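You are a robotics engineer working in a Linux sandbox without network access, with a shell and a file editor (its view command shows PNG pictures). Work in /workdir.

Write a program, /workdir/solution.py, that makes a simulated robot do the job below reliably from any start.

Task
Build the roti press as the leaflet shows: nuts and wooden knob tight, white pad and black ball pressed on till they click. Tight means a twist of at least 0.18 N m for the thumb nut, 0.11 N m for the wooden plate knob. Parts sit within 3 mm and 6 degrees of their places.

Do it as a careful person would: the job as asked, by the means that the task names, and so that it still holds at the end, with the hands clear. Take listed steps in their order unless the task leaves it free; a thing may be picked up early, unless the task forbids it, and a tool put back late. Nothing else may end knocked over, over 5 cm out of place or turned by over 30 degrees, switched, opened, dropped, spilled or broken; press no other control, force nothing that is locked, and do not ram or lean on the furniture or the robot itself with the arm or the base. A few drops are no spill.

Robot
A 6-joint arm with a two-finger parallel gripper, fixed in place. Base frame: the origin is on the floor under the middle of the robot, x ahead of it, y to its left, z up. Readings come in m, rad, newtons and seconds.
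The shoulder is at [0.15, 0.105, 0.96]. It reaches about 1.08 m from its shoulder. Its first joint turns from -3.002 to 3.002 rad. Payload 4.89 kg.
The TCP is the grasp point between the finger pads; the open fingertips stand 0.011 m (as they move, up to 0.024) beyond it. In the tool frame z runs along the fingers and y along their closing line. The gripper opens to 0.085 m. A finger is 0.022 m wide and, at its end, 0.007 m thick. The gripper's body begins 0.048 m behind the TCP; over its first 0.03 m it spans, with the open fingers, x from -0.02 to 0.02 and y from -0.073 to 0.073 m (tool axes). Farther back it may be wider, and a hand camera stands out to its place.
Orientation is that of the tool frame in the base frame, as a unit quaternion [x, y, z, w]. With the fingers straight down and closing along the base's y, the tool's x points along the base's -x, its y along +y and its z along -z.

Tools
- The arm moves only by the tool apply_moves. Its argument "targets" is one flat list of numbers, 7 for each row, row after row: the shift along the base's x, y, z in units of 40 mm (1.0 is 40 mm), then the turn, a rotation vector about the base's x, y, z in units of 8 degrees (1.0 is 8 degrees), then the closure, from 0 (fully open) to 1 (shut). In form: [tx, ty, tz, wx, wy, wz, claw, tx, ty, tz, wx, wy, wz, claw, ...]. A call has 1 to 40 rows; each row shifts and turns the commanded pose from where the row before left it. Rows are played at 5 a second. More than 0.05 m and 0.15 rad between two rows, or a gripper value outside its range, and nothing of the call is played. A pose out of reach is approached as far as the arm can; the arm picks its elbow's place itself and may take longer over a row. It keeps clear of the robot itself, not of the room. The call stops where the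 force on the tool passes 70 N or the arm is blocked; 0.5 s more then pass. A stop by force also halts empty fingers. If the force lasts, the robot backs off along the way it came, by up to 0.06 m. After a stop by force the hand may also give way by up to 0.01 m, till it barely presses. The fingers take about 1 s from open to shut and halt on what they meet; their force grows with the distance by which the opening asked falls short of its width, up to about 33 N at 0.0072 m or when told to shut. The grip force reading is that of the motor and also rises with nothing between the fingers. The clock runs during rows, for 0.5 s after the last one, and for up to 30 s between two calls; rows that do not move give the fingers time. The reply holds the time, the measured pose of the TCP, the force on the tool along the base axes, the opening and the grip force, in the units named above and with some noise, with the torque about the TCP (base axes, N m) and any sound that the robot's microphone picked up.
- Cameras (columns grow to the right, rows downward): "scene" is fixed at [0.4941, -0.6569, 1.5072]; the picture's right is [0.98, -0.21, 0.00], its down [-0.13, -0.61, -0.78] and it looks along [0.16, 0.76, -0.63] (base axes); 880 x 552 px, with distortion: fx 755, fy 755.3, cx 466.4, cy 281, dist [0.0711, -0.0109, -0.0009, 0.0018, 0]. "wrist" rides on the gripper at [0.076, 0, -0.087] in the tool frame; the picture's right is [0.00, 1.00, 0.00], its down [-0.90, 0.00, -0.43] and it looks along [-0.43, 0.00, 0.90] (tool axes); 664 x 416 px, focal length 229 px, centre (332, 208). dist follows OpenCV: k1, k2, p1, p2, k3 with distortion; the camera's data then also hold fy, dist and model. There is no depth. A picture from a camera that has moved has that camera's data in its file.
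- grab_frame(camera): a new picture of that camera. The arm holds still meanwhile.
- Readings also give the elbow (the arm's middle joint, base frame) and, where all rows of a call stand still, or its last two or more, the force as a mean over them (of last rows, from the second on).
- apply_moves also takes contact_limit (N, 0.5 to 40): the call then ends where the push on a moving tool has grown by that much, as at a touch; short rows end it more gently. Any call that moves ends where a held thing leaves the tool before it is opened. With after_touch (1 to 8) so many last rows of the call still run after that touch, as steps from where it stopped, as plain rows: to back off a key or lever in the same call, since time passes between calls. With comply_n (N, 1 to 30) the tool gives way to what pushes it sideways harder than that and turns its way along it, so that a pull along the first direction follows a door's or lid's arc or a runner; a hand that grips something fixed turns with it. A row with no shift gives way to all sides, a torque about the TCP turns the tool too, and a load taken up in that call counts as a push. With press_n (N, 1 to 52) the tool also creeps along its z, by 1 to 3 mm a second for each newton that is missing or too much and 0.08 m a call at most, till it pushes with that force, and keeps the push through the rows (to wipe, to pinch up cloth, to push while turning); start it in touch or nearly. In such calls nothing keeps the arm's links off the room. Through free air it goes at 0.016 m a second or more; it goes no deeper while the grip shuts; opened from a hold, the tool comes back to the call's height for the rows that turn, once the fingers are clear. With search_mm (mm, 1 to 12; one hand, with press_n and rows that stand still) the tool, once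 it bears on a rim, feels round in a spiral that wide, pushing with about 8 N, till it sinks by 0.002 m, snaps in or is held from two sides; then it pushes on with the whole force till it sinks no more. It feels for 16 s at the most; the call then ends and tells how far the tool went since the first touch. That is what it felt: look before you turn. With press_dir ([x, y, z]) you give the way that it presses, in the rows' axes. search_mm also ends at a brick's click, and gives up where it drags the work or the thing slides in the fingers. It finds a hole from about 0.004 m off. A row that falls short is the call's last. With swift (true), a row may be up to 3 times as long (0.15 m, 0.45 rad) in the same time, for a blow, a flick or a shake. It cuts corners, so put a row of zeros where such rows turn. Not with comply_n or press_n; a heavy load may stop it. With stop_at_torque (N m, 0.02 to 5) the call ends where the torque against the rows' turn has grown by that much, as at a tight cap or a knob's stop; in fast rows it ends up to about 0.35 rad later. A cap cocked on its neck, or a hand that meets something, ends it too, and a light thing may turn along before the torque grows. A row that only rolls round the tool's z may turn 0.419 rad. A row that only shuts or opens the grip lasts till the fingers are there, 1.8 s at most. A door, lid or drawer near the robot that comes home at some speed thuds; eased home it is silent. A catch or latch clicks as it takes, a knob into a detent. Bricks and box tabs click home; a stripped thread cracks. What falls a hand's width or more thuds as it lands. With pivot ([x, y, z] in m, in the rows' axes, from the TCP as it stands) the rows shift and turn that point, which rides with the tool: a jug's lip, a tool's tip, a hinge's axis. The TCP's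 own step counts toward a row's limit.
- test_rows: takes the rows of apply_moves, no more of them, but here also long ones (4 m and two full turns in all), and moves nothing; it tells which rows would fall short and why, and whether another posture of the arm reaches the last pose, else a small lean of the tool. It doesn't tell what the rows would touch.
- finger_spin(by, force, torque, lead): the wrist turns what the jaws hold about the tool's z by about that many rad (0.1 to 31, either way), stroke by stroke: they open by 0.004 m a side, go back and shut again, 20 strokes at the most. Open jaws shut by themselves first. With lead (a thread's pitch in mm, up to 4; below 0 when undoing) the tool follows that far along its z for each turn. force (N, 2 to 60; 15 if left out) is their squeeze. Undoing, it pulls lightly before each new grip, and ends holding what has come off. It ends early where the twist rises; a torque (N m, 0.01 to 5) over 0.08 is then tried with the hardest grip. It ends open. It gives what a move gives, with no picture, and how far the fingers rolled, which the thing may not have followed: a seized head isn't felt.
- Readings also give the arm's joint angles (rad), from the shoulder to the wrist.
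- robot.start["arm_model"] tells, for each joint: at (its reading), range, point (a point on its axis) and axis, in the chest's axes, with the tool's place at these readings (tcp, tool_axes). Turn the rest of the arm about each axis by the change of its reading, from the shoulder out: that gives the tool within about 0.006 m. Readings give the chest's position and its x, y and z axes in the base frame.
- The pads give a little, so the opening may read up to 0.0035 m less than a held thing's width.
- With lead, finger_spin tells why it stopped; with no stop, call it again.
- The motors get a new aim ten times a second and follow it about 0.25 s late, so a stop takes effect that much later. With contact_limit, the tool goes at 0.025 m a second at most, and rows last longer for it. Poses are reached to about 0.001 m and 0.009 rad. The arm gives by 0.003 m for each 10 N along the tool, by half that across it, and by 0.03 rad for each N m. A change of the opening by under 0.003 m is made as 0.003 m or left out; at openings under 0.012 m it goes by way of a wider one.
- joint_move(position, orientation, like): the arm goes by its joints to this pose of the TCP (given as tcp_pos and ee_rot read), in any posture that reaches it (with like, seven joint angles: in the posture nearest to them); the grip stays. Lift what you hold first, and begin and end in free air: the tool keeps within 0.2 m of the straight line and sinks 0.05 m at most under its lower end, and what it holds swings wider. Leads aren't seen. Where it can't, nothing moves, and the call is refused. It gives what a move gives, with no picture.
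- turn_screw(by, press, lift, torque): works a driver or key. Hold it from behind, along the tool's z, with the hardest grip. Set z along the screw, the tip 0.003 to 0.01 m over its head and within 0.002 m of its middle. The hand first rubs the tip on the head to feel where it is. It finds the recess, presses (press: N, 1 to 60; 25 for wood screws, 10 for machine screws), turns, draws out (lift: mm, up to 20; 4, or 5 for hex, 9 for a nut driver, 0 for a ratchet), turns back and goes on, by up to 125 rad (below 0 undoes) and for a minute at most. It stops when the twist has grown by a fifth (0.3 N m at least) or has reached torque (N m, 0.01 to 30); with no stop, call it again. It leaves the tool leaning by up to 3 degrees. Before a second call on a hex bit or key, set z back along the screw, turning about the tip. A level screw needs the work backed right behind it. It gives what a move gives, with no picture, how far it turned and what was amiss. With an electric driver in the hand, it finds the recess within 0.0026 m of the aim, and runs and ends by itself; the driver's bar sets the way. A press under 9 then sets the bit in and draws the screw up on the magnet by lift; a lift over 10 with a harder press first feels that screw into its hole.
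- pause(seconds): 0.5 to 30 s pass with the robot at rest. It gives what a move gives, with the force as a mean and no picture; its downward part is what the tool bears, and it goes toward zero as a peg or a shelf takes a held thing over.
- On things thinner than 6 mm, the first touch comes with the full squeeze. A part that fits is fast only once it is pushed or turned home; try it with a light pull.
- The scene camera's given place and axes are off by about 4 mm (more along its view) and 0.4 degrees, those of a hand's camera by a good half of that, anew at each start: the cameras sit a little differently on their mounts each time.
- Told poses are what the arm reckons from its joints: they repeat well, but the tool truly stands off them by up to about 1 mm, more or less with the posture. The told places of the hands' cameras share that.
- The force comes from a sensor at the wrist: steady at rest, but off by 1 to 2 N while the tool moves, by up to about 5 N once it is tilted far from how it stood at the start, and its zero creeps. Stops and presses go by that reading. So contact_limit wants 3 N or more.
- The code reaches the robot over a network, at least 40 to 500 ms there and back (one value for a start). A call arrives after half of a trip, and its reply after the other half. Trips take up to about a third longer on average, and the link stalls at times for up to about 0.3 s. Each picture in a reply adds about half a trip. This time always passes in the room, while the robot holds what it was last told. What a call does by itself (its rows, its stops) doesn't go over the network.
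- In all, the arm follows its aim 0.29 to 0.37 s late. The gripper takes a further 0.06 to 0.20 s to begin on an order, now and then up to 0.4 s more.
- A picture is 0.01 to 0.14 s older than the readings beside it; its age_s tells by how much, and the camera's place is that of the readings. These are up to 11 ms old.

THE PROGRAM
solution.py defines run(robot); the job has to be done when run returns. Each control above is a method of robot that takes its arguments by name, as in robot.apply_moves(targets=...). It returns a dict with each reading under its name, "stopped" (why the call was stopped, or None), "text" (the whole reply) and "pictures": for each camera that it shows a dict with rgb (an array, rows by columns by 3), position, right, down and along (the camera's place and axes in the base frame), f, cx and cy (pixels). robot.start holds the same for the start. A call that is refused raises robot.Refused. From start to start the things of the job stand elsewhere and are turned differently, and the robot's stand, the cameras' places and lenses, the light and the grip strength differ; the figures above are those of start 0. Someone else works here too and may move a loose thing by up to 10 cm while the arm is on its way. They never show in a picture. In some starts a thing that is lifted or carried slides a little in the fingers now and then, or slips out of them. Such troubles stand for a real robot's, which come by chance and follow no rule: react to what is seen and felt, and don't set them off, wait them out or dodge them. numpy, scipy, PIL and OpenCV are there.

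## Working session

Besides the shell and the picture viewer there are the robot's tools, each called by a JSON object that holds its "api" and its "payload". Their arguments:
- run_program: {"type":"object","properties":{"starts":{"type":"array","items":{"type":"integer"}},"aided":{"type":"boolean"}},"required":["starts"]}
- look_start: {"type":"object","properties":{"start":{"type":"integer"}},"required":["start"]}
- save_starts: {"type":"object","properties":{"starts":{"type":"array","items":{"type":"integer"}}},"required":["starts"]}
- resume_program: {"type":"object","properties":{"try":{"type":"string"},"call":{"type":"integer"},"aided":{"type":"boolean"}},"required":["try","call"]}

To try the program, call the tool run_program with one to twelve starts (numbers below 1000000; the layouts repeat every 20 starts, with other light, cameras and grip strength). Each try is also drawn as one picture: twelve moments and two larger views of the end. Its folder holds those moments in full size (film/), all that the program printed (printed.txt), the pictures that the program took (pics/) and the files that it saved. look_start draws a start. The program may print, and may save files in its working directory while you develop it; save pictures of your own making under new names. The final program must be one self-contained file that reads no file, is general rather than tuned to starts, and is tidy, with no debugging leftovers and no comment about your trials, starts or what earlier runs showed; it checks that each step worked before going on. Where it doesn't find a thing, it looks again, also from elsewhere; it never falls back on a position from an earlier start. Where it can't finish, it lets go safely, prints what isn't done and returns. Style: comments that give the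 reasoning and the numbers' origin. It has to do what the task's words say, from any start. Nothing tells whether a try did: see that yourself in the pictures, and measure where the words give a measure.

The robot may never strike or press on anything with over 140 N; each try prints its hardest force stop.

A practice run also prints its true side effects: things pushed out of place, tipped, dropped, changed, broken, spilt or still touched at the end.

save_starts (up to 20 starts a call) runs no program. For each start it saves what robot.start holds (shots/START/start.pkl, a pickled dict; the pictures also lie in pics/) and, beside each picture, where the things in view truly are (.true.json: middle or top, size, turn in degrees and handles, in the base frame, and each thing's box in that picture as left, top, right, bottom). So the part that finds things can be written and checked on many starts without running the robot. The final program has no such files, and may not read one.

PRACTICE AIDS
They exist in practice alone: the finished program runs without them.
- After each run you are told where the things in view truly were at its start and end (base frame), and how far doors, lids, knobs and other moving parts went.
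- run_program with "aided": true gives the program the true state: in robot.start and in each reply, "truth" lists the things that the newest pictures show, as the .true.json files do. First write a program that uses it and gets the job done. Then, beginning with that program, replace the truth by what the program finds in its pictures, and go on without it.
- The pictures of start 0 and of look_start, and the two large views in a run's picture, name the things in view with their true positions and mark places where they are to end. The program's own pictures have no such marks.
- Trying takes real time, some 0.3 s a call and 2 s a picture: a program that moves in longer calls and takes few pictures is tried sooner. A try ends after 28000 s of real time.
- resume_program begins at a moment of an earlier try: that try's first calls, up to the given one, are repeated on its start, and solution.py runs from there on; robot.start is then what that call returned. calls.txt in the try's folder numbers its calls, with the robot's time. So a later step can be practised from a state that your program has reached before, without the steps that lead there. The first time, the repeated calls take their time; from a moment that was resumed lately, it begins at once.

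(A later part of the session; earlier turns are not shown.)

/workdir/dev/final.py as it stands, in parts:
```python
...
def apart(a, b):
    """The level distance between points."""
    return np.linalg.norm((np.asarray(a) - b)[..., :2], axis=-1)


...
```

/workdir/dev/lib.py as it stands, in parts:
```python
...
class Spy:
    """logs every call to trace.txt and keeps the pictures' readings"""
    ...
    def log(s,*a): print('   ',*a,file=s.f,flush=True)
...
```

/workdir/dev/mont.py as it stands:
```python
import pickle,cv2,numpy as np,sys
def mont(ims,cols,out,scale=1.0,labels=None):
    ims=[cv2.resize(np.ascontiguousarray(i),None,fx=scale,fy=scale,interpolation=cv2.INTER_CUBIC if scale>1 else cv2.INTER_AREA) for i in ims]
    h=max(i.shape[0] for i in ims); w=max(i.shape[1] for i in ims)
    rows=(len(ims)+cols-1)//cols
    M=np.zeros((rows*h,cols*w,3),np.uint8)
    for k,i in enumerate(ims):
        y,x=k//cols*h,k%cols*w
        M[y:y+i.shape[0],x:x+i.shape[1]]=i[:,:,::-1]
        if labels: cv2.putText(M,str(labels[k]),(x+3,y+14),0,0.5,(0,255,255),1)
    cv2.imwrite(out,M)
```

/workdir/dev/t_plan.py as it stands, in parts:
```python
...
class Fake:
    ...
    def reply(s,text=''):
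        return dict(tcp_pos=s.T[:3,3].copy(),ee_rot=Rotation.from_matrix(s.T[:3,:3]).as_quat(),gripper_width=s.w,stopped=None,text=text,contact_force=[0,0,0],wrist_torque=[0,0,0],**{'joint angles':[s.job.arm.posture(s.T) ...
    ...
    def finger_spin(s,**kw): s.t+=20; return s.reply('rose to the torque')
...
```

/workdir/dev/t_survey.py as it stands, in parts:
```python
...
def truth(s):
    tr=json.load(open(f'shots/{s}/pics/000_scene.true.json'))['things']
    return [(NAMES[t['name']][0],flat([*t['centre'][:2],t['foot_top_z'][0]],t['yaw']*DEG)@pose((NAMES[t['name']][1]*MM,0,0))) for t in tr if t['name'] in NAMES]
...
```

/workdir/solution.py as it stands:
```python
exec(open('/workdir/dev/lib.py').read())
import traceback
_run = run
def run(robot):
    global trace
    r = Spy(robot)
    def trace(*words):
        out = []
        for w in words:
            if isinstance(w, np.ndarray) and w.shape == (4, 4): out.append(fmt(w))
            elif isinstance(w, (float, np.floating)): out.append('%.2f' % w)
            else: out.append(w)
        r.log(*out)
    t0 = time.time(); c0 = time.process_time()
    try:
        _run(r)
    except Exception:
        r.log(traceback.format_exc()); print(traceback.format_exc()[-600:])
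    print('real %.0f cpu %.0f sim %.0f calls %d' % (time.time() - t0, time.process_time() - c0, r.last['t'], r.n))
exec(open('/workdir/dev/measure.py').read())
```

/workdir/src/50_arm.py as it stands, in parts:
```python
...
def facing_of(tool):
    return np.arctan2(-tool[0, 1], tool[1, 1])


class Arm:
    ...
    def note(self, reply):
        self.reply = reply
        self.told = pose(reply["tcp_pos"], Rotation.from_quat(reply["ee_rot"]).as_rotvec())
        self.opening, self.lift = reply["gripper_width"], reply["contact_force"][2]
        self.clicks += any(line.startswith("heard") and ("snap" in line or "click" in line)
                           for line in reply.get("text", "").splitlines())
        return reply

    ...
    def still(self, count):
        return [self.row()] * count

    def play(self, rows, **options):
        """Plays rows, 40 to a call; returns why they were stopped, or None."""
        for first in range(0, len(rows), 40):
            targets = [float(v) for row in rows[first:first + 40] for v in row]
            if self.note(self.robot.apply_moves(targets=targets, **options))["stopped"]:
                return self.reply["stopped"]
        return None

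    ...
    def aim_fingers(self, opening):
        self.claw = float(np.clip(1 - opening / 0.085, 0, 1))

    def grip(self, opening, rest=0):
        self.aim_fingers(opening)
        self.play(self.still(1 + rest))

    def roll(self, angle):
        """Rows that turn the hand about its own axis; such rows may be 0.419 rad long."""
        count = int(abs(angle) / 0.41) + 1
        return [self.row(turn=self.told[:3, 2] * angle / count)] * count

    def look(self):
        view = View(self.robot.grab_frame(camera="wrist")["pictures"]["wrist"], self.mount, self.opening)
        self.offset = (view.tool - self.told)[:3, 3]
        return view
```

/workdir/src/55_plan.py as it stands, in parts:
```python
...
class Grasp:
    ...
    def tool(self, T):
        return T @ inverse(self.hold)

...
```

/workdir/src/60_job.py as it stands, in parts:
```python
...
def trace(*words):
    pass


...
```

```bash
cd /workdir && grep -n -B9 -A2 "left the tool" runs/014_start15/trace.txt | cut -c1-330;  grep -n -B3 -A2 "left the tool" runs/018_start63/trace.txt | tail -7 | cut -c1-330; cat dev/held.py; ls runs
```

```text
164-#109 grab_frame {'camera': 'wrist'}
165-    overhead thumb nut [808.3 -198.0 744.2 | 0.0 t0.0] 0.85 [-0.11  0.12  0.  ]
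166-#110 apply_ {'d': '6:[-63.18  37.1  -39.18]/[ 0.08 -0.14  0.27]/c0.55'} t208 [ 808.7 -198.3  795.2] F [ 0.15  0.17 -0.35] M [0.   0.09 0.  ] w38.0/0
167-#111 grab_frame {'camera': 'wrist'}
168-    both [808.5 -197.6 743.9 | 0.0 t0.0] 0.90 over floor -0.37 cost 0.00
169-#112 apply_ {'contact_limit': 6, 'd': '3:[  0.21  -0.66 -22.31]/[ 0.11 -0.03 -0.2 ]/c0.55'} t210 [ 809.7 -199.5  772.9] F [-0.2 -0.3  0. ] M [ 0.04 -0.03  0.01] w38.0/0
170-#113 apply_ {'d': '3:[0. 0. 0.]/[0. 0. 0.]/c1.00'} t212 [ 809.7 -199.5  772.8] F [-0.08 -0.3  -0.15] M [ 0.05 -0.01  0.  ] w25.2/35
171-#114 grab_frame {'camera': 'wrist'}
172-    gripped [0.01 0.18 0.  ] 0.75 hold [ 0.72  0.26 28.72] seen [ 0.   -0.   -0.02] 0.75
173:#115 apply_ {'d': '2:[ 0.  0. 22.]/[0. 0. 0.]/c1.00'} t214 [ 809.3 -199.2  794.9] F [ 0.3 -0.2  0. ] M [ 0.04  0.06 -0.02] w0.0/15 stopped in row 2: the held thing left the tool; the commanded pose is now the measured one
174-    TROUBLE the thumb nut slipped out of the fingers
175-    === step 5 thumb nut
--
514-    === step 11 lever
515-#355 apply_ {'d': '27:[109.06 -43.81  36.36]/[ -0.19   0.07 164.48]/c1.00'} t775 [688.4  44.8 932.3] F [ 0.52 -0.63 -2.3 ] M [0.05 0.07 0.  ] w13.9/35
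516-#356 grab_frame {'camera': 'wrist'}
517-#357 apply_ {'d': '6:[-81.81  56.37   1.35]/[ 0.01 -0.11  0.4 ]/c1.00'} t777 [607.1 101.1 933.5] F [ 0.05 -0.51 -2.47] M [0.13 0.07 0.02] w13.9/35
518-#358 grab_frame {'camera': 'wrist'}
519-#359 apply_ {'d': '6:[55.44 81.75 -0.12]/[-0.03  0.34 -0.06]/c1.00'} t780 [662.8 183.  933.7] F [ 0.47 -0.36 -2.04] M [0.12 0.   0.02] w13.9/35
520-#360 grab_frame {'camera': 'wrist'}
521-    base again [600.5 101.2 740.2 | -154.4 t0.0] 0.00
522-    stock missing []
523:#361 apply_ {'d': '25:[-85.02 -94.14 -37.38]/[  -0.28    0.02 -164.75]/c1.00'} t782 [643.6 163.1 929.2] F [ 0.6 -0.8 -0.1] M [0.12 0.09 0.  ] w0.0/25 stopped in row 5: the held thing left the tool; the commanded pose is now the measured one
524-    TROUBLE the lever slipped out of the fingers
525-#362 apply_ {'d': '8:[ 31.79 -49.04  25.12]/[-0.24 -0.02 34.73]/c1.00'} t784 [675.2 113.8 953.8] F [ 0.29 -0.64 -0.01] M [0.08 0.05 0.01] w0.0/26
--
638-#451 apply_ {'stop_at_torque': 0.12, 'd': '15:[0. 0. 0.]/[  -1.29    2.76 -340.26]/c0.73'} t1010 [710.9 213.4 867.4] F [-1.   0.1  2.6] M [-0.01 -0.1   0.03] w22.8/0
639-#452 apply_ {'d': '1:[0. 0. 0.]/[0. 0. 0.]/c0.60'} t1012 [710.6 213.2 866.4] F [-0.75  0.15  0.39] M [ 0.03 -0.11  0.  ] w34.1/0
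640-#453 apply_ {'d': '16:[ 0.    0.   -0.95]/[  1.26  -3.94 340.34]/c0.60'} t1016 [710.9 213.7 865.4] F [-0.7  0.6 -0.5] M [-0.08 -0.11  0.01] w34.1/0
641:#454 apply_ {'d': '1:[0. 0. 0.]/[0. 0. 0.]/c0.73'} t1018 [711.7 212.4 868. ] F [-0.87 -0.56  1.44] M [-0.03 -0.05  0.01] w19.9/0 stopped in row 1: the held thing left the tool; the commanded pose is now the measured one
642-#455 apply_ {'stop_at_torque': 0.12, 'd': '15:[0. 0. 0.]/[  -1.28    2.76 -340.26]/c0.73'} t1022 [711.9 212.4 867.9] F [-1.7 -3.6  4. ] M [-0.14  0.01  0.03] w20.4/2
643-#456 apply_ {'d': '1:[0. 0. 0.]/[0. 0. 0.]/c0.60'} t1023 [711.9 212.2 867.9] F [-0.36  0.32 -0.32] M [-0.04 -0.08  0.  ] w34.1/0
exec(open('/workdir/dev/lib.py').read())
for run in sys.argv[1:]:
    if not os.path.exists(run+'/meta.json'): continue
    m=json.load(open(run+'/meta.json')); tr=open(run+'/trace.txt').read().split('\n')
    tag={}
    for i,l in enumerate(tr):
        if 'grab_frame' in l: tag[l.split()[0][1:]]=tr[i+1].strip() if tr[i+1].startswith(' ') else ''
    prev=None
    for n,d in m.items():
        if not tag.get(n,'').startswith(('gripped','in hand')) or not d['truth']: continue
        T=pose(d['tcp'],Rotation.from_quat(d['q']).as_rotvec())
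        c=[(np.linalg.norm(apply(inverse(T),t['centre'])-[0,0,0.022]),t) for t in d['truth'] if 'base' not in t['name']]
        dist,t=min(c,key=lambda c:c[0])
        if dist>0.03: continue
        p=apply(inverse(T),t['centre'])*1e3; yaw=(t['yaw']-np.degrees(facing_of(T))+45)%90-45
        cur=np.r_[p,yaw,t['tilt']]
        if tag[n].startswith('gripped'): prev=cur; w=d['opening']
        elif prev is not None:
            if (np.abs(cur-prev)[:3].max()>1.5 or cur[4]>1) and 'lever' not in t['name']: print(run[5:],n,t['name'],'moved',(cur-prev).round(1),'dw %.1f'%((d['opening']-w)*1e3),'read',tag[n].split('[')[1].split(']')[0].split()[2])
            prev=None
002_start4
003_start4
004_start4
005_start4
006_start4
007_start4
008_start0
008_start1
008_start2
008_start3
008_start5
008_start6
009_start0
009_start1
009_start2
009_start6
010_start3
010_start5
010_start7
010_start8
011_start3
011_start5
011_start7
011_start8
012_start5
013_start10
013_start11
013_start12
013_start13
013_start14
013_start15
013_start16
013_start17
013_start18
013_start19
013_start4
013_start9
014_start10
014_start14
014_start15
014_start17
014_start3
014_start7
015_start11
015_start12
015_start23
015_start27
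015_start34
015_start35
016_start21
016_start22
016_start28
016_start29
016_start33
016_start36
017_start20
017_start24
017_start25
017_start38
017_start39
017_start43
017_start46
017_start47
017_start50
017_start51
017_start54
017_start55
018_start60
018_start63
018_start65
018_start67
018_start70
018_start71
```

```bash
cd /workdir && python3 dev/held.py runs/01[3-8]_* 2>&1 | cut -c1-150
```

```text
014_start14 70 upper press plate moved [-0.8  0.3  6.2  0.4  2. ] dw 0.0 read 7.52
015_start35 37 low bearing block moved [ 0.4  0.6  4.2 -0.5  0. ] dw 0.0 read 4.42
015_start35 55 low bearing block moved [ 0.  -1.7  0.8 -0.4  0. ] dw 0.0 read 0.05
015_start35 89 bearing cap moved [ 0.3 -1.6  0.9 -0.1  0. ] dw 0.0 read 0.21
015_start35 278 tall bearing block moved [-0.1  0.9  6.5 -0.3  1. ] dw 0.0 read 6.31
015_start35 305 tall bearing block moved [ 0.8  1.3  7.4 -0.5  0. ] dw 0.0 read 6.67
016_start21 69 upper press plate moved [ 0.1 -0.5  4.1  0.4  1. ] dw 0.0 read 5.86
016_start21 343 bearing cap moved [-0.3  0.6  2.5 -0.1  0. ] dw 0.0 read 3.03
016_start29 39 low bearing block moved [-0.2  0.1  2.6 -0.2  0. ] dw 0.0 read 2.51
016_start29 57 low bearing block moved [-0.2 -0.7  8.8 -0.2  2. ] dw 0.0 read 8.85
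016_start33 39 low bearing block moved [-0.1  0.2  3.2  0.2  0. ] dw 0.0 read 2.77
016_start33 249 pressure pad moved [ 2.4 -0.3  0.5  1.2  0. ] dw 0.0 read 4.38
016_start36 39 low bearing block moved [-0.4  0.3  3.9  0.1  0. ] dw 0.0 read 4.11
016_start36 276 tall bearing block moved [-0.9  1.   4.5  0.2  0. ] dw 0.0 read 5.25
017_start20 310 tall bearing block moved [-0.1 -0.7 11.8  0.   0. ] dw 0.0 read 12.04
017_start20 342 bearing cap moved [-0.7 -0.1  2.  -0.5  0. ] dw 0.0 read 2.47
017_start20 456 thumb nut moved [-2.1 -0.6  0.8 -0.7 -1. ] dw -0.4 read -3.13
018_start60 76 low bearing block moved [-0.6 -0.7  1.7  0.1  0. ] dw 0.0 read 1.61
018_start60 464 thumb nut moved [-0.2  0.4  2.2 -0.  -1. ] dw 0.0 read 1.11
018_start63 364 bearing cap moved [-0.4 -0.9  3.   0.4  0. ] dw 0.0 read 2.24
018_start63 439 thumb nut moved [ 0.7  0.5 -0.9 -0.1  0. ] dw 0.0 read -1.23
018_start71 110 bearing cap moved [-0.1  0.3  2.3  0.5  0. ] dw 0.0 read 3.59
018_start71 303 tall bearing block moved [-0.6 -1.2  5.7  0.3  0. ] dw 0.0 read 6.29
```

```bash
cd /workdir && python3 - <<'E'
import re,glob,numpy as np
np.set_printoptions(precision=2,suppress=True,linewidth=200)
for r in sorted(glob.glob('runs/018_*')):
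    L=open(r+'/trace.txt').read().split('\n')
    for i,l in enumerate(L):
        if 'UNDO' in l:
            mz=lambda l: float(re.search(r'M \[([^\]]*)\]',l).group(1).split()[2])
            ms=[mz(x) for x in L[i-14:i] if ' M [' in x]
            print(r[-2:],l.split('[')[0].strip()[5:],np.array(ms),l.split('yaw')[1], 'after',mz(L[i+1]))
E
grep -h finger runs/018_start63/trace.txt | cut -c1-420
```

```text
60 thumb nut [ 0.    0.01 -0.24 -0.21 -0.31 -0.27 -0.18 -0.21 -0.13 -0.13 -0.17 -0.11]  86.00 100.00 after 0.02
60 thumb nut [ 0.01  0.05 -0.08 -0.07 -0.01 -0.04 -0.11 -0.11 -0.2  -0.18 -0.2  -0.19]  113.00 118.00 after -0.01
60 wooden knob [ 0.   -0.03 -0.11 -0.15 -0.16 -0.15 -0.14 -0.07 -0.09 -0.09 -0.07 -0.09]  None None after 0.01
60 thumb nut [ 0.01 -0.03 -0.08 -0.1  -0.15 -0.15 -0.2  -0.28 -0.27 -0.2  -0.34 -0.16]  34.00 41.00 after 0.0
60 thumb nut [ 0.02 -0.12 -0.35 -0.35 -0.26 -0.21 -0.24 -0.16 -0.2  -0.18 -0.14 -0.16]  145.00 159.00 after 0.0
63 thumb nut [ 0.    0.04 -0.11 -0.12 -0.1  -0.07 -0.1  -0.08 -0.05 -0.09 -0.08 -0.02]  82.00 92.00 after -0.01
63 thumb nut [ 0.01  0.06 -0.15 -0.11 -0.09 -0.12 -0.1  -0.02 -0.05 -0.1  -0.1   0.  ]  109.00 121.00 after 0.0
63 wooden knob [ 0.   -0.01 -0.17 -0.17 -0.15 -0.16 -0.14 -0.13 -0.1  -0.11 -0.09 -0.08]  None None after 0.0
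63 thumb nut [ 0.    0.   -0.12 -0.11 -0.07 -0.07 -0.11 -0.13 -0.08 -0.1  -0.13 -0.07]  -112.00 -103.00 after 0.0
63 thumb nut [ 0.    0.   -0.01 -0.01 -0.01  0.   -0.01 -0.01  0.    0.    0.    0.  ]  22.00 37.00 after 0.0
70 thumb nut [ 0.01  0.02 -0.13 -0.14 -0.11 -0.07 -0.08 -0.07 -0.11 -0.15 -0.2  -0.24]  -139.00 -136.00 after 0.0
70 thumb nut [-0.01  0.03 -0.15 -0.11 -0.13 -0.13 -0.15 -0.09 -0.08 -0.07 -0.09 -0.07]  106.00 121.00 after 0.0
70 wooden knob [ 0.    0.01 -0.19 -0.17 -0.16 -0.14 -0.13 -0.13 -0.11 -0.09 -0.09 -0.08]  None None after -0.01
70 thumb nut [ 0.   -0.13 -0.13 -0.14 -0.2  -0.01 -0.05 -0.16 -0.01 -0.11 -0.05 -0.03]  120.00 122.00 after -0.01
70 thumb nut [ 0.   -0.13 -0.15 -0.04 -0.16 -0.1  -0.01 -0.06 -0.09 -0.05 -0.11 -0.21]  72.00 75.00 after -0.01
71 thumb nut [-0.01  0.01 -0.08 -0.04  0.01 -0.03 -0.08 -0.13 -0.18 -0.15 -0.21 -0.19]  158.00 161.00 after 0.01
71 thumb nut [-0.01  0.05 -0.04 -0.07 -0.03  0.01 -0.01 -0.07 -0.11 -0.17 -0.21 -0.27]  161.00 162.00 after -0.02
71 wooden knob [-0.01 -0.02 -0.06 -0.1  -0.13 -0.2  -0.17 -0.21 -0.18 -0.12 -0.16 -0.16]  None None after 0.0
71 thumb nut [-0.02  0.01 -0.15 -0.12 -0.16 -0.26 -0.14 -0.14 -0.15 -0.08 -0.07 -0.15]  -104.00 -93.00 after -0.01
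71 thumb nut [ 0.    0.09 -0.03 -0.03 -0.09 -0.12 -0.13 -0.23 -0.17 -0.11 -0.17 -0.11]  -40.00 -33.00 after 0.01
#147 finger {'by': 9.0, 'torque': 0.25, 'lead': 1.0} t336 [575.7 448.9 835.2] F [-0.37  0.39 -0.49] M [-0.06 -0.04  0.  ] w39.1/0 fingers rolled: 3.508 strokes: 4 stopped: the twist at the wrist rose to the torque asked for
#190 finger {'by': 9.0, 'torque': 0.25, 'lead': 1.0} t452 [513.2 371.1 834.8] F [-0.62  0.38 -0.55] M [-0.05 -0.09  0.  ] w38.9/0 fingers rolled: 2.793 strokes: 3 stopped: the twist at the wrist rose to the torque asked for
#234 finger {'by': 9.0, 'torque': 0.16, 'lead': 1.0} t567 [612.5 293.3 831.1] F [-0.21  0.77 -0.73] M [-0.09 -0.06  0.  ] w40.8/0 fingers rolled: 2.583 strokes: 3 stopped: the twist at the wrist rose to the torque asked for
#411 finger {'by': 9.0, 'torque': 0.25, 'lead': 1.0} t937 [772.8 292.5 863.3] F [-0.62  0.14  0.08] M [-0.01 -0.11  0.02] w39.1/0 fingers rolled: 3.508 strokes: 4 stopped: the twist at the wrist rose to the torque asked for
    TROUBLE the thumb nut slipped out of the fingers
#470 finger {'by': 9.0, 'torque': 0.25, 'lead': 1.0} t1091 [711.2 213.7 863.9] F [-0.3   0.19 -0.36] M [ 0.   -0.05 -0.02] w38.4/0 fingers rolled: 9.006 strokes: 4
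#471 finger {'by': 9.0, 'torque': 0.25, 'lead': 1.0} t1132 [711.1 213.5 864.9] F [-0.47  0.5  -1.06] M [-0.06 -0.05  0.  ] w37.9/0 fingers rolled: 9.006 strokes: 4
#472 finger {'by': 9.0, 'torque': 0.25, 'lead': 1.0} t1179 [710.9 213.2 865.5] F [-0.15  0.34 -0.64] M [-0.04 -0.01  0.  ] w37.9/0 fingers rolled: 9.006 strokes: 4
#473 finger {'by': 9.0, 'torque': 0.25, 'lead': 1.0} t1228 [711.3 213.1 865.8] F [-0.71  0.29 -0.35] M [-0.01 -0.16 -0.01] w36.5/0 fingers rolled: 9.006 strokes: 5
#474 finger {'by': 9.0, 'torque': 0.25, 'lead': 1.0} t1282 [710.9 213.3 868.2] F [-0.69  0.57  1.29] M [-0.07 -0.2   0.  ] w13.2/41 fingers rolled: 6.632 strokes: 3 stopped: the grip shut on nothing
```

```bash
cd /workdir && sed -n '118,150p' runs/018_start63/calls.txt | cut -c1-160; grep -n -B32 -A3 '^#147 ' runs/018_start63/trace.txt | cut -c1-250; cat dev/exp_jam.py | head -40
```

```text
118 238.9 s apply_moves
119 240.6 s apply_moves
120 241.8 s apply_moves
121 243.1 s apply_moves
122 246.3 s apply_moves
123 247.7 s apply_moves
124 251.5 s apply_moves
125 252.8 s apply_moves
126 256.8 s apply_moves
127 258.4 s apply_moves
128 262.2 s apply_moves
129 263.4 s apply_moves
130 267.5 s apply_moves
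131 268.9 s apply_moves
132 272.7 s apply_moves
133 274.1 s apply_moves
134 278.2 s apply_moves
135 279.6 s apply_moves
136 283.5 s apply_moves
137 284.7 s apply_moves
138 288.7 s apply_moves
139 290.3 s apply_moves
140 294.1 s apply_moves
141 295.4 s apply_moves
142 299.4 s apply_moves
143 300.6 s apply_moves
144 304.1 s apply_moves
145 305.5 s apply_moves
146 307.7 s apply_moves
147 335.7 s finger_spin
148 336.9 s apply_moves
149 340.4 s apply_moves
150 346.0 s apply_moves
177-    local [-0.01 -0.1   0.  ] 0.80
178-#117 apply_ {'d': '6:[-59.39  47.7  -36.88]/[ 0.65 -0.09 -0.21]/c1.00'} t238 [576.3 450.2 852.3] F [-0.46  0.4  -1.05] M [-0.04 -0.05  0.  ] w25.2/41
179-#118 apply_ {'d': '2:[-0.59 -0.6  -0.08]/[-0.18 -0.04  0.26]/c1.00'} t239 [575.6 449.4 852.1] F [-0.3  0.4 -1.7] M [-0.04 -0.04 -0.01] w25.2/40
180-#119 apply_ {'contact_limit': 4, 'd': '1:[  0.11   0.2  -22.88]/[-0.18 -0.04  0.26]/c1.00'} t241 [575.5 449.2 837.1] F [0.3 0.4 0.6] M [0. 0. 0.] w24.7/40 stopped in row 1: the force on the tool changed by as much as was asked; the commanded pose
181-    touch [-0.05 -0.44  4.88]
182-#120 apply_ {'d': '1:[0. 0. 0.]/[0. 0. 0.]/c0.60'} t242 [575.5 449.2 837.1] F [-0.09 -0.01 -0.32] M [ 0.03 -0.07 -0.01] w34.1/0
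183-#121 apply_ {'d': '2:[0.72 0.53 3.72]/[-0.25  0.33  0.  ]/c0.60'} t243 [576.3 449.9 841.1] F [-0.3 -0.3 -0.4] M [ 0.04 -0.04 -0.01] w34.1/0
184-#122 apply_ {'d': '12:[ 0.    0.   -0.95]/[ -0.29   0.61 238.03]/c0.60'} t246 [576.1 449.9 840.1] F [-0.5 -0.2 -0.4] M [ 0.04 -0.07 -0.01] w34.1/0
185-#123 apply_ {'d': '1:[0. 0. 0.]/[0. 0. 0.]/c0.73'} t248 [576.3 449.5 840.1] F [-0.02 -0.54 -0.34] M [ 0.   -0.02  0.01] w25.2/18
186-#124 apply_ {'stop_at_torque': 0.12, 'd': '15:[0. 0. 0.]/[   1.89    1.03 -340.26]/c0.73'} t252 [576.2 449.9 839. ] F [ 0.1  0.3 -0.9] M [-0.04  0.03  0.02] w25.2/19
187-#125 apply_ {'d': '1:[0. 0. 0.]/[0. 0. 0.]/c0.60'} t253 [576.  450.  840.4] F [-0.33  0.11 -1.34] M [-0.01 -0.07 -0.01] w34.3/0
188-#126 apply_ {'d': '16:[ 0.    0.   -0.95]/[ -2.15  -0.05 340.24]/c0.60'} t257 [576.4 449.9 839. ] F [ 0.  -0.4 -0.7] M [0.06 0.   0.  ] w34.3/0
189-#127 apply_ {'d': '1:[0. 0. 0.]/[0. 0. 0.]/c0.73'} t258 [576.5 449.7 839.1] F [-0.04 -0.31 -0.47] M [-0.01 -0.04  0.  ] w25.7/18
190-#128 apply_ {'stop_at_torque': 0.12, 'd': '15:[0. 0. 0.]/[   2.8    -0.2  -340.26]/c0.73'} t262 [575.3 449.  838.3] F [-1.5 -3.7 -0.2] M [0.   0.07 0.02] w25.2/17
191-#129 apply_ {'d': '1:[0. 0. 0.]/[0. 0. 0.]/c0.60'} t263 [575.7 449.8 839.3] F [-0.25 -0.85 -1.22] M [ 0.03  0.03 -0.01] w34.3/0
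192-#130 apply_ {'d': '16:[ 0.    0.   -0.95]/[ -2.33  -1.56 340.23]/c0.60'} t268 [575.8 449.7 838.1] F [-0.2  0.  -0.2] M [ 0.   -0.03  0.01] w34.3/0
193-#131 apply_ {'d': '1:[0. 0. 0.]/[0. 0. 0.]/c0.73'} t269 [575.7 449.2 838. ] F [-0.7  -1.43  0.02] M [-0.07  0.05  0.01] w25.9/19
194-#132 apply_ {'stop_at_torque': 0.12, 'd': '15:[0. 0. 0.]/[   2.01    0.36 -340.26]/c0.73'} t273 [575.8 449.5 837.3] F [ 0.2 -0.8  0.1] M [-0.06  0.01  0.03] w25.9/19
195-#133 apply_ {'d': '1:[0. 0. 0.]/[0. 0. 0.]/c0.60'} t274 [576.1 449.7 838.4] F [-0.2  -0.23 -0.75] M [ 0.01 -0.04 -0.01] w34.1/0
196-#134 apply_ {'d': '16:[ 0.    0.   -0.95]/[ -1.05  -1.1  340.13]/c0.60'} t278 [576.3 449.6 837.2] F [ 0.   0.5 -1.2] M [-0.07  0.01  0.  ] w34.1/0
197-#135 apply_ {'d': '1:[0. 0. 0.]/[0. 0. 0.]/c0.73'} t280 [576.4 449.4 837.3] F [ 0.    0.46 -1.04] M [-0.08  0.04  0.01] w25.7/18
198-#136 apply_ {'stop_at_torque': 0.12, 'd': '15:[0. 0. 0.]/[   0.79   -0.55 -340.27]/c0.73'} t284 [576.3 449.5 836.4] F [ 0.4  0.  -0.1] M [-0.04  0.01  0.03] w25.7/18
199-#137 apply_ {'d': '1:[0. 0. 0.]/[0. 0. 0.]/c0.60'} t285 [576.2 449.5 837.4] F [-0.22  0.14 -1.  ] M [-0.04 -0.03  0.  ] w34.1/0
200-#138 apply_ {'d': '16:[ 0.    0.   -0.95]/[ -1.28  -0.46 340.36]/c0.60'} t289 [576.2 449.9 836.3] F [-0.6  0.6 -0.2] M [-0.08 -0.09  0.01] w34.1/0
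201-#139 apply_ {'d': '1:[0. 0. 0.]/[0. 0. 0.]/c0.73'} t290 [576.4 449.4 836.3] F [-0.3  -0.17 -0.27] M [-0.07 -0.07  0.  ] w25.2/18
202-#140 apply_ {'stop_at_torque': 0.12, 'd': '15:[0. 0. 0.]/[   0.55    0.79 -340.27]/c0.73'} t294 [576.1 449.7 835.5] F [ 0.2 -0.1 -0.2] M [ 0.   -0.01  0.02] w25.2/18
203-#141 apply_ {'d': '1:[0. 0. 0.]/[0. 0. 0.]/c0.60'} t295 [576.2 450.  836.7] F [-0.35  0.08 -0.98] M [ 0.   -0.03  0.  ] w34.3/0
204-#142 apply_ {'d': '16:[ 0.    0.   -0.78]/[ -1.28  -0.46 339.96]/c0.60'} t299 [576.1 449.7 835.4] F [-0.6 -0.3  0.3] M [ 0.05 -0.08  0.  ] w34.3/0
205-#143 apply_ {'d': '1:[0. 0. 0.]/[0. 0. 0.]/c0.73'} t301 [576.2 449.4 835.5] F [-0.32 -0.39  0.19] M [ 0.03 -0.08  0.  ] w25.9/18
206-#144 apply_ {'stop_at_torque': 0.12, 'd': '12:[0. 0. 0.]/[   1.      0.74 -279.11]/c0.73'} t304 [575.5 449.7 834.7] F [-2.6  0.9 -0.4] M [-0.04  0.05  0.02] w25.9/18
207-#145 apply_ {'d': '1:[0. 0. 0.]/[0. 0. 0.]/c0.60'} t306 [575.9 449.9 835.9] F [-1.07  0.5  -1.45] M [-0.07 -0.07  0.  ] w34.1/0
208-#146 apply_ {'d': '7:[0. 0. 0.]/[ -0.36  -0.91 155.04]/c0.60'} t308 [575.8 449.7 835.6] F [-0.2  0.4 -0.9] M [-0.04 -0.04 -0.01] w34.1/0
209:#147 finger {'by': 9.0, 'torque': 0.25, 'lead': 1.0} t336 [575.7 448.9 835.2] F [-0.37  0.39 -0.49] M [-0.06 -0.04  0.  ] w39.1/0 fingers rolled: 3.508 strokes: 4 stopped: the twist at the wrist rose to the torque asked for
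210-    screwed -0.00 [-0.46 -0.08  2.98]
211-#148 apply_ {'d': '1:[0. 0. 0.]/[0. 0. 0.]/c0.60'} t337 [575.7 448.9 835.3] F [-0.35  0.4  -0.47] M [-0.04 -0.06 -0.01] w34.3/0
212-#149 apply_ {'d': '13:[ 0.52  0.83 35.52]/[ -0.66   0.17 -75.99]/c0.60'} t340 [576.3 450.2 871.5] F [-0.64  0.07 -0.79] M [-0.01 -0.08  0.  ] w34.3/0
exec(open('/workdir/dev/lib.py').read())
def run(robot):
    r=Spy(robot); arm=Arm(r); arm.look()
    def tr():
        arm.look()
        for t in r.truth or []:
            if 'tray' in t['name'] or ('cap' in t['name'] and t['centre'][0]<0.72): r.log(t['name'],t['centre'],t['yaw'],t['tilt'])
    yaw=132.7*DEG; along=heading(yaw); C=np.array([0.6871,0.084,0.7462])
    tool=pointing(C+(0.003+finger_reach(0.052))*UP,yaw+np.pi/2)
    arm.aim_fingers(0.064)
    arm.move(raised(tool,0.2),raised(tool,0.025)); tr()
    arm.move(raised(tool,-0.008),rest=0,contact_limit=4)
    arm.move(raised(arm.tool,0.0015),rest=1)
    arm.grip(0,rest=2); tr()
    start=arm.tool
    tip=apply(start,(0,0,finger_reach(0.052)))-along*0.033
    axis=np.cross(along,UP)
    for a in (10,20,30,40):
        T=shifted(turned(shifted(start,0),axis*a*DEG),0)
        T=pose(tip)@pose(turn=axis*a*DEG)@pose(-tip)@start
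        mid=pose(tip)@pose(turn=axis*(a-5)*DEG)@pose(-tip)@start
        arm.move(mid,T,rest=2); tr()
    arm.move(raised(arm.tool,0.012),rest=3); tr()
    arm.move(raised(arm.tool,0.015),rest=3); tr()
```

```bash
cd /workdir && cat > dev/exp_torque.py <<'E'
exec(open('/workdir/dev/lib.py').read())
def run(robot):
    r=Spy(robot); arm=Arm(r); arm.look(); arm.aim_fingers(0.034)
    here=arm.tool[:3,3].copy()
    def yaw():
        arm.look(); t=min((t for t in r.truth if 'nut' in t['name']),key=lambda t:apart(np.array(t['centre']),here)); return t['yaw'],t['centre'][2]
    def mz(n=5):
        return np.array([arm.note(r.pause(seconds=0.5))['wrist_torque'][2] for _ in range(n)])
    r.log('start',yaw(),mz())
    arm.grip(0,rest=2); r.log('gripped',yaw(),mz())
    print(arm.reply['text'])
    y=yaw()[0]
    ang=(y-125)%360
    arm.play(arm.roll(ang*DEG)+arm.still(2)); r.log('rolled',ang,yaw(),mz())
    for k in range(32):
        arm.play([arm.row(turn=-UP*3*DEG)]+arm.still(1)); m=arm.reply['wrist_torque'][2]; ms=mz(3)
        print(k,'hand %.0f'%np.degrees(facing_of(arm.tool)),yaw(),'%.2f'%m,ms,'w%.1f'%(arm.opening*1e3),[l for l in arm.reply['text'].split('\n') if 'heard' in l])
E
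cp dev/exp_torque.py solution.py
```

```text
(no output)
```

{"api": "resume_program", "payload": {"try": "018_start63", "call": 146, "aided": true}}

```text
start 63: the program ran to its end; ended at 488 s after 182 calls; force stops 0; side effects: rp nut0 is still touched; picture: runs/019_start63/film.png
truly, at the start (base frame, m): roti press base middle [0.643, 0.332, 0.792], turned -38.0 degrees; upper press plate middle [0.311, 0.561, 0.757], turned -145.0 degrees; press lever middle [0.41, 0.508, 0.757], turned 35.0 degrees; low bearing block middle [0.822, 0.175, 0.754], turned -48.0 degrees; bearing cap middle [0.588, 0.191, 0.746], turned 108.0 degrees; low bearing block middle [0.87, 0.112, 0.754], turned 166.0 degrees; bearing cap middle [0.789, 0.033, 0.75], turned -44.0 degrees; tall bearing block middle [0.866, 0.219, 0.768], turned -44.0 degrees; bearing cap middle [0.742, 0.124, 0.75], turned -46.0 degrees; tall bearing block middle [0.966, 0.237, 0.764], turned 165.0 degrees; bearing cap middle [0.833, 0.076, 0.75], turned -48.0 degrees; thumb nut middle [0.844, -0.023, 0.751], turned 135.0 degrees; thumb nut middle [0.888, 0.021, 0.751], turned 135.0 degrees; thumb nut middle [0.974, 0.08, 0.751], turned -118.0 degrees; thumb nut middle [0.995, 0.124, 0.751], turned 143.0 degrees; pressure pad middle [0.69, 0.044, 0.754], turned 135.0 degrees
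truly, at the end (base frame, m): roti press base middle [0.648, 0.323, 0.792], turned -39.0 degrees; upper press plate middle [0.632, 0.338, 0.797], turned -39.0 degrees; press lever middle [0.41, 0.508, 0.757], turned 35.0 degrees; low bearing block middle [0.593, 0.432, 0.782], turned -39.0 degrees; bearing cap middle [0.594, 0.431, 0.799], turned 141.0 degrees; low bearing block middle [0.53, 0.352, 0.782], turned 141.0 degrees; bearing cap middle [0.531, 0.353, 0.799], turned -39.0 degrees; tall bearing block middle [0.866, 0.219, 0.768], turned -44.0 degrees; bearing cap middle [0.742, 0.124, 0.75], turned -46.0 degrees; tall bearing block middle [0.966, 0.237, 0.764], turned 165.0 degrees; bearing cap middle [0.833, 0.076, 0.75], turned -48.0 degrees; thumb nut middle [0.58, 0.441, 0.813], turned 78.0 degrees; thumb nut middle [0.888, 0.021, 0.751], turned 135.0 degrees; thumb nut middle [0.974, 0.08, 0.751], turned -118.0 degrees; thumb nut middle [0.995, 0.124, 0.751], turned 143.0 degrees; pressure pad middle [0.69, 0.044, 0.754], turned 135.0 degrees
t: 321.7
tcp_pos: [0.5759, 0.4495, 0.836]
ee_rot: [-0.612, 0.791, 0.005, 0.003]
contact_force: [-0.5, 0.5, -0.5]
mean force: [-0.48, 0.56, -0.55]
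wrist_torque: [-0.05, -0.01, -0.01]
gripper_width: 0.0259
gripper_force: 40.6
joint angles: [0.517, 0.628, 0.0, 1.56, 2.192, 1.562, -0.801]
elbow: [0.2731, 0.129, 1.3039]
chest position: [-0.0, -0.0, 0.96]
chest axes: [[1.0, 0.0, 0.0], [0.0, 1.0, 0.0], [0.0, 0.0, 1.0]]
0 hand -87 (122.0, 0.813) 0.01 [0.01 0.01 0.01] w25.9 []
1 hand -89 (119.0, 0.813) 0.03 [0.01 0.01 0.01] w25.9 []
2 hand -92 (117.0, 0.813) 0.05 [0.03 0.01 0.04] w25.9 []
3 hand -95 (113.0, 0.813) 0.02 [0.02 0.02 0.01] w25.9 []
4 hand -99 (110.0, 0.813) 0.03 [0.02 0.   0.02] w25.9 []
5 hand -101 (108.0, 0.813) 0.04 [0.04 0.04 0.04] w25.9 []
6 hand -104 (105.0, 0.813) 0.06 [0.03 0.02 0.04] w25.9 []
7 hand -107 (101.0, 0.813) 0.06 [0.05 0.04 0.02] w25.9 []
8 hand -111 (98.0, 0.813) 0.07 [0.04 0.03 0.04] w25.9 []
9 hand -113 (96.0, 0.813) 0.08 [0.04 0.04 0.05] w25.9 []
10 hand -117 (92.0, 0.813) 0.09 [0.02 0.03 0.05] w25.9 []
11 hand -119 (90.0, 0.813) 0.11 [0.02 0.08 0.03] w25.9 []
12 hand -122 (87.0, 0.813) 0.13 [0.08 0.   0.  ] w25.9 []
13 hand -125 (84.0, 0.813) 0.06 [-0.01  0.03  0.06] w25.9 []
14 hand -129 (81.0, 0.813) 0.21 [0.09 0.03 0.02] w25.9 []
15 hand -131 (79.0, 0.813) 0.23 [ 0.12  0.07 -0.01] w25.9 []
16 hand -134 (78.0, 0.813) 0.21 [ 0.   -0.04 -0.04] w25.9 []
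17 hand -138 (78.0, 0.813) 0.19 [ 0.11  0.09 -0.02] w25.9 []
18 hand -140 (78.0, 0.813) 0.14 [-0.06 -0.04 -0.13] w25.7 []
19 hand -143 (78.0, 0.813) 0.00 [-0.07 -0.05  0.02] w25.7 []
20 hand -146 (78.0, 0.813) 0.17 [ 0.08 -0.01  0.01] w25.2 []
21 hand -146 (78.0, 0.813) 0.03 [ 0.   -0.08  0.  ] w25.2 []
22 hand -146 (78.0, 0.813) -0.07 [-0.06  0.    0.04] w25.2 []
23 hand -146 (78.0, 0.813) 0.08 [-0.03 -0.05 -0.06] w25.2 []
24 hand -146 (78.0, 0.813) -0.05 [-0.04 -0.06 -0.01] w25.2 []
25 hand -146 (78.0, 0.813) -0.04 [-0.02 -0.08 -0.07] w25.2 []
26 hand -147 (78.0, 0.813) 0.09 [ 0.05  0.03 -0.02] w25.2 []
27 hand -147 (78.0, 0.813) -0.06 [-0.01 -0.06  0.03] w25.2 []
28 hand -147 (78.0, 0.813) 0.04 [ 0.07 -0.01 -0.05] w25.2 []
29 hand -147 (78.0, 0.813) -0.03 [0.02 0.02 0.04] w25.2 []
30 hand -147 (78.0, 0.813) 0.06 [0.03 0.03 0.03] w25.2 []
31 hand -147 (78.0, 0.813) 0.00 [-0.03 -0.02 -0.04] w25.2 []
```

```bash
cd /workdir && cat > dev/exp_torque.py <<'E'
exec(open('/workdir/dev/lib.py').read())
def run(robot):
    r=Spy(robot); arm=Arm(r); arm.look(); arm.aim_fingers(0.034)
    here=arm.tool[:3,3].copy()
    def yaw():
        arm.look(); t=min((t for t in r.truth if 'nut' in t['name'] or 'knob' in t['name']),key=lambda t:apart(np.array(t['centre']),here)); return t['name'],t['yaw'],t['centre']
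    print(yaw(), r.truth[-1])
    for by,tq in ((9,0.25),(1,0.25),(1,0.25),(1,0.3),(1,0.35),(1,0.35),(1,0.45),(1,0.45),(1,0.6),(1,0.9),(1,1.5)):
        t=arm.reply['t']; rep=arm.note(r.finger_spin(by=by,torque=tq,lead=1.0))
        print(by,tq,'%.0fs'%(rep['t']-t),yaw(),[l for l in rep['text'].split('\n') if l.startswith(('fingers','strokes','stopped','heard'))])
    print(rep['text'])
E
cp dev/exp_torque.py solution.py
```

```text
(no output)
```

{"api": "resume_program", "payload": {"try": "018_start63", "call": 146, "aided": true}}

```text
start 63: the program ran to its end; ended at 472 s after 24 calls; force stops 0; side effects: none; picture: runs/020_start63/film.png
truly, at the start (base frame, m): roti press base middle [0.643, 0.332, 0.792], turned -38.0 degrees; upper press plate middle [0.311, 0.561, 0.757], turned -145.0 degrees; press lever middle [0.41, 0.508, 0.757], turned 35.0 degrees; low bearing block middle [0.822, 0.175, 0.754], turned -48.0 degrees; bearing cap middle [0.588, 0.191, 0.746], turned 108.0 degrees; low bearing block middle [0.87, 0.112, 0.754], turned 166.0 degrees; bearing cap middle [0.789, 0.033, 0.75], turned -44.0 degrees; tall bearing block middle [0.866, 0.219, 0.768], turned -44.0 degrees; bearing cap middle [0.742, 0.124, 0.75], turned -46.0 degrees; tall bearing block middle [0.966, 0.237, 0.764], turned 165.0 degrees; bearing cap middle [0.833, 0.076, 0.75], turned -48.0 degrees; thumb nut middle [0.844, -0.023, 0.751], turned 135.0 degrees; thumb nut middle [0.888, 0.021, 0.751], turned 135.0 degrees; thumb nut middle [0.974, 0.08, 0.751], turned -118.0 degrees; thumb nut middle [0.995, 0.124, 0.751], turned 143.0 degrees; pressure pad middle [0.69, 0.044, 0.754], turned 135.0 degrees
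truly, at the end (base frame, m): roti press base middle [0.643, 0.332, 0.792], turned -38.0 degrees; upper press plate middle [0.628, 0.346, 0.797], turned -38.0 degrees; press lever middle [0.41, 0.508, 0.757], turned 35.0 degrees; low bearing block middle [0.589, 0.44, 0.782], turned -39.0 degrees; bearing cap middle [0.589, 0.44, 0.799], turned 141.0 degrees; low bearing block middle [0.526, 0.361, 0.782], turned 142.0 degrees; bearing cap middle [0.526, 0.361, 0.799], turned -39.0 degrees; tall bearing block middle [0.866, 0.219, 0.768], turned -44.0 degrees; bearing cap middle [0.742, 0.124, 0.75], turned -46.0 degrees; tall bearing block middle [0.966, 0.237, 0.764], turned 165.0 degrees; bearing cap middle [0.833, 0.076, 0.75], turned -48.0 degrees; thumb nut middle [0.576, 0.449, 0.813], turned 58.0 degrees; thumb nut middle [0.888, 0.021, 0.751], turned 135.0 degrees; thumb nut middle [0.974, 0.08, 0.751], turned -118.0 degrees; thumb nut middle [0.995, 0.124, 0.751], turned 143.0 degrees; pressure pad middle [0.69, 0.044, 0.754], turned 135.0 degrees
('thumb nut', -76.0, [0.576, 0.449, 0.814]) {'name': 'pressure pad', 'centre': [0.69, 0.044, 0.754], 'size': [0.024, 0.024, 0.021], 'yaw': 135.0, 'tilt': 0, 'foot_top_z': [0.744, 0.765]}
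9 0.25 28s ('thumb nut', 81.0, [0.576, 0.449, 0.813]) ['fingers rolled: 3.595', 'strokes: 4', 'stopped: the twist at the wrist rose to the torque asked for']
1 0.25 14s ('thumb nut', 77.0, [0.576, 0.449, 0.813]) ['fingers rolled: 0.0', 'strokes: 2', 'stopped: the twist at the wrist rose to the torque asked for']
1 0.25 14s ('thumb nut', 71.0, [0.576, 0.449, 0.813]) ['fingers rolled: 0.0', 'strokes: 2', 'stopped: the twist at the wrist rose to the torque asked for']
1 0.3 13s ('thumb nut', 68.0, [0.576, 0.449, 0.813]) ['fingers rolled: 0.0', 'strokes: 2', 'stopped: the twist at the wrist rose to the torque asked for']
1 0.35 13s ('thumb nut', 64.0, [0.576, 0.449, 0.813]) ['fingers rolled: 0.0', 'strokes: 2', 'stopped: the twist at the wrist rose to the torque asked for']
1 0.35 13s ('thumb nut', 63.0, [0.576, 0.449, 0.813]) ['fingers rolled: 0.0', 'strokes: 2', 'stopped: the twist at the wrist rose to the torque asked for']
1 0.45 18s ('thumb nut', 61.0, [0.576, 0.449, 0.813]) ['fingers rolled: 0.995', 'strokes: 3']
1 0.45 13s ('thumb nut', 60.0, [0.576, 0.449, 0.813]) ['fingers rolled: 0.0', 'strokes: 2', 'stopped: the twist at the wrist rose to the torque asked for']
1 0.6 8s ('thumb nut', 59.0, [0.576, 0.449, 0.813]) ['fingers rolled: 0.995', 'strokes: 1']
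1 0.9 15s ('thumb nut', 59.0, [0.576, 0.449, 0.813]) ['fingers rolled: 0.995', 'strokes: 1']
1 1.5 14s ('thumb nut', 58.0, [0.576, 0.449, 0.813]) ['fingers rolled: 0.995', 'strokes: 1']
t: 472.2
tcp_pos: [0.5758, 0.4499, 0.8343]
ee_rot: [0.822, 0.569, -0.001, 0.0]
contact_force: [0.0, 0.2, -0.9]
mean force: [-0.31, 0.27, -0.78]
wrist_torque: [-0.05, 0.0, 0.0]
gripper_width: 0.0384
gripper_force: 0.2
joint angles: [0.52, 0.634, 0.0, 1.552, 2.182, 1.571, 2.45]
elbow: [0.275, 0.131, 1.303]
chest position: [-0.0, -0.0, 0.96]
chest axes: [[1.0, 0.0, 0.0], [0.0, 1.0, 0.0], [0.0, 0.0, 1.0]]
fingers rolled: 0.995
strokes: 1
```

```bash
cd /workdir && python3 - <<'E'
s=open('dev/exp_torque.py').read()
s=s.replace("((9,0.25),(1,0.25),(1,0.25),(1,0.3),(1,0.35),(1,0.35),(1,0.45),(1,0.45),(1,0.6),(1,0.9),(1,1.5))","((9,0.16),(0.5,0.16),(0.5,0.22),(0.5,0.22),(0.5,0.28),(0.5,0.35),(0.5,0.45),(0.5,0.6),(0.5,0.9),(1,1.5))").replace("aim_fingers(0.034)","aim_fingers(0.036)").replace("    print(rep['text'])\n","")
s=s.replace("print(yaw(), r.truth[-1])","print(yaw(), [t['name'] for t in r.truth])")
open('solution.py','w').write(s)
E
grep -n finger_spin runs/018_start63/calls.txt
```

```text
147:147 335.7 s finger_spin
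190:190 451.6 s finger_spin
234:234 567.1 s finger_spin
411:411 937.4 s finger_spin
470:470 1090.7 s finger_spin
471:471 1132.1 s finger_spin
472:472 1179.4 s finger_spin
473:473 1228.3 s finger_spin
474:474 1282.3 s finger_spin
```

{"api": "resume_program", "payload": {"try": "018_start63", "call": 233, "aided": true}}

```text
start 63: the program ran to its end; ended at 694 s after 22 calls; force stops 0; side effects: none; picture: runs/021_start63/film.png
truly, at the start (base frame, m): roti press base middle [0.643, 0.332, 0.792], turned -38.0 degrees; upper press plate middle [0.311, 0.561, 0.757], turned -145.0 degrees; press lever middle [0.41, 0.508, 0.757], turned 35.0 degrees; low bearing block middle [0.822, 0.175, 0.754], turned -48.0 degrees; bearing cap middle [0.588, 0.191, 0.746], turned 108.0 degrees; low bearing block middle [0.87, 0.112, 0.754], turned 166.0 degrees; bearing cap middle [0.789, 0.033, 0.75], turned -44.0 degrees; tall bearing block middle [0.866, 0.219, 0.768], turned -44.0 degrees; bearing cap middle [0.742, 0.124, 0.75], turned -46.0 degrees; tall bearing block middle [0.966, 0.237, 0.764], turned 165.0 degrees; bearing cap middle [0.833, 0.076, 0.75], turned -48.0 degrees; thumb nut middle [0.844, -0.023, 0.751], turned 135.0 degrees; thumb nut middle [0.888, 0.021, 0.751], turned 135.0 degrees; thumb nut middle [0.974, 0.08, 0.751], turned -118.0 degrees; thumb nut middle [0.995, 0.124, 0.751], turned 143.0 degrees; pressure pad middle [0.69, 0.044, 0.754], turned 135.0 degrees
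truly, at the end (base frame, m): roti press base middle [0.643, 0.332, 0.792], turned -38.0 degrees; upper press plate middle [0.627, 0.345, 0.797], turned -39.0 degrees; press lever middle [0.41, 0.508, 0.757], turned 35.0 degrees; low bearing block middle [0.589, 0.44, 0.782], turned -39.0 degrees; bearing cap middle [0.589, 0.44, 0.799], turned 141.0 degrees; low bearing block middle [0.526, 0.36, 0.782], turned 142.0 degrees; bearing cap middle [0.526, 0.361, 0.799], turned -39.0 degrees; tall bearing block middle [0.866, 0.219, 0.768], turned -44.0 degrees; bearing cap middle [0.742, 0.124, 0.75], turned -46.0 degrees; tall bearing block middle [0.966, 0.237, 0.764], turned 165.0 degrees; bearing cap middle [0.833, 0.076, 0.75], turned -48.0 degrees; thumb nut middle [0.575, 0.449, 0.813], turned 81.0 degrees; thumb nut middle [0.513, 0.371, 0.813], turned 109.0 degrees; thumb nut middle [0.974, 0.08, 0.751], turned -118.0 degrees; thumb nut middle [0.995, 0.124, 0.751], turned 143.0 degrees; pressure pad middle [0.69, 0.044, 0.754], turned 135.0 degrees
('wooden plate knob', -51.0, [0.613, 0.293, 0.808]) ['roti press base', 'upper press plate', 'press lever', 'bearing cap', 'low bearing block', 'bearing cap', 'tall bearing block', 'bearing cap', 'tall bearing block', 'bearing cap', 'thumb nut', 'thumb nut', 'thumb nut', 'thumb nut', 'pressure pad', 'wooden plate knob']
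9 0.16 18s ('wooden plate knob', 134.0, [0.613, 0.293, 0.807]) ['fingers rolled: 2.583', 'strokes: 3', 'stopped: the twist at the wrist rose to the torque asked for']
0.5 0.16 13s ('wooden plate knob', 130.0, [0.613, 0.293, 0.807]) ['fingers rolled: 0.0', 'strokes: 2', 'stopped: the twist at the wrist rose to the torque asked for']
0.5 0.22 13s ('wooden plate knob', 128.0, [0.612, 0.293, 0.807]) ['fingers rolled: 0.0', 'strokes: 2', 'stopped: the twist at the wrist rose to the torque asked for']
0.5 0.22 14s ('wooden plate knob', 128.0, [0.613, 0.293, 0.807]) ['fingers rolled: 0.07', 'strokes: 2', 'stopped: the twist at the wrist rose to the torque asked for']
0.5 0.28 14s ('wooden plate knob', 128.0, [0.613, 0.293, 0.807]) ['fingers rolled: 0.07', 'strokes: 2', 'stopped: the twist at the wrist rose to the torque asked for']
0.5 0.35 14s ('wooden plate knob', 129.0, [0.612, 0.293, 0.807]) ['fingers rolled: 0.175', 'strokes: 2', 'stopped: the twist at the wrist rose to the torque asked for']
0.5 0.45 13s ('wooden plate knob', 129.0, [0.612, 0.293, 0.807]) ['fingers rolled: 0.07', 'strokes: 2', 'stopped: the twist at the wrist rose to the torque asked for']
0.5 0.6 22s ('wooden plate knob', 126.0, [0.612, 0.293, 0.807]) ['fingers rolled: 0.506', 'strokes: 2']
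0.5 0.9 7s ('thumb nut', 109.0, [0.513, 0.371, 0.813]) ['fingers rolled: 0.506', 'strokes: 1']
1 1.5 15s ('thumb nut', 109.0, [0.513, 0.371, 0.813]) ['fingers rolled: 0.995', 'strokes: 1']
```

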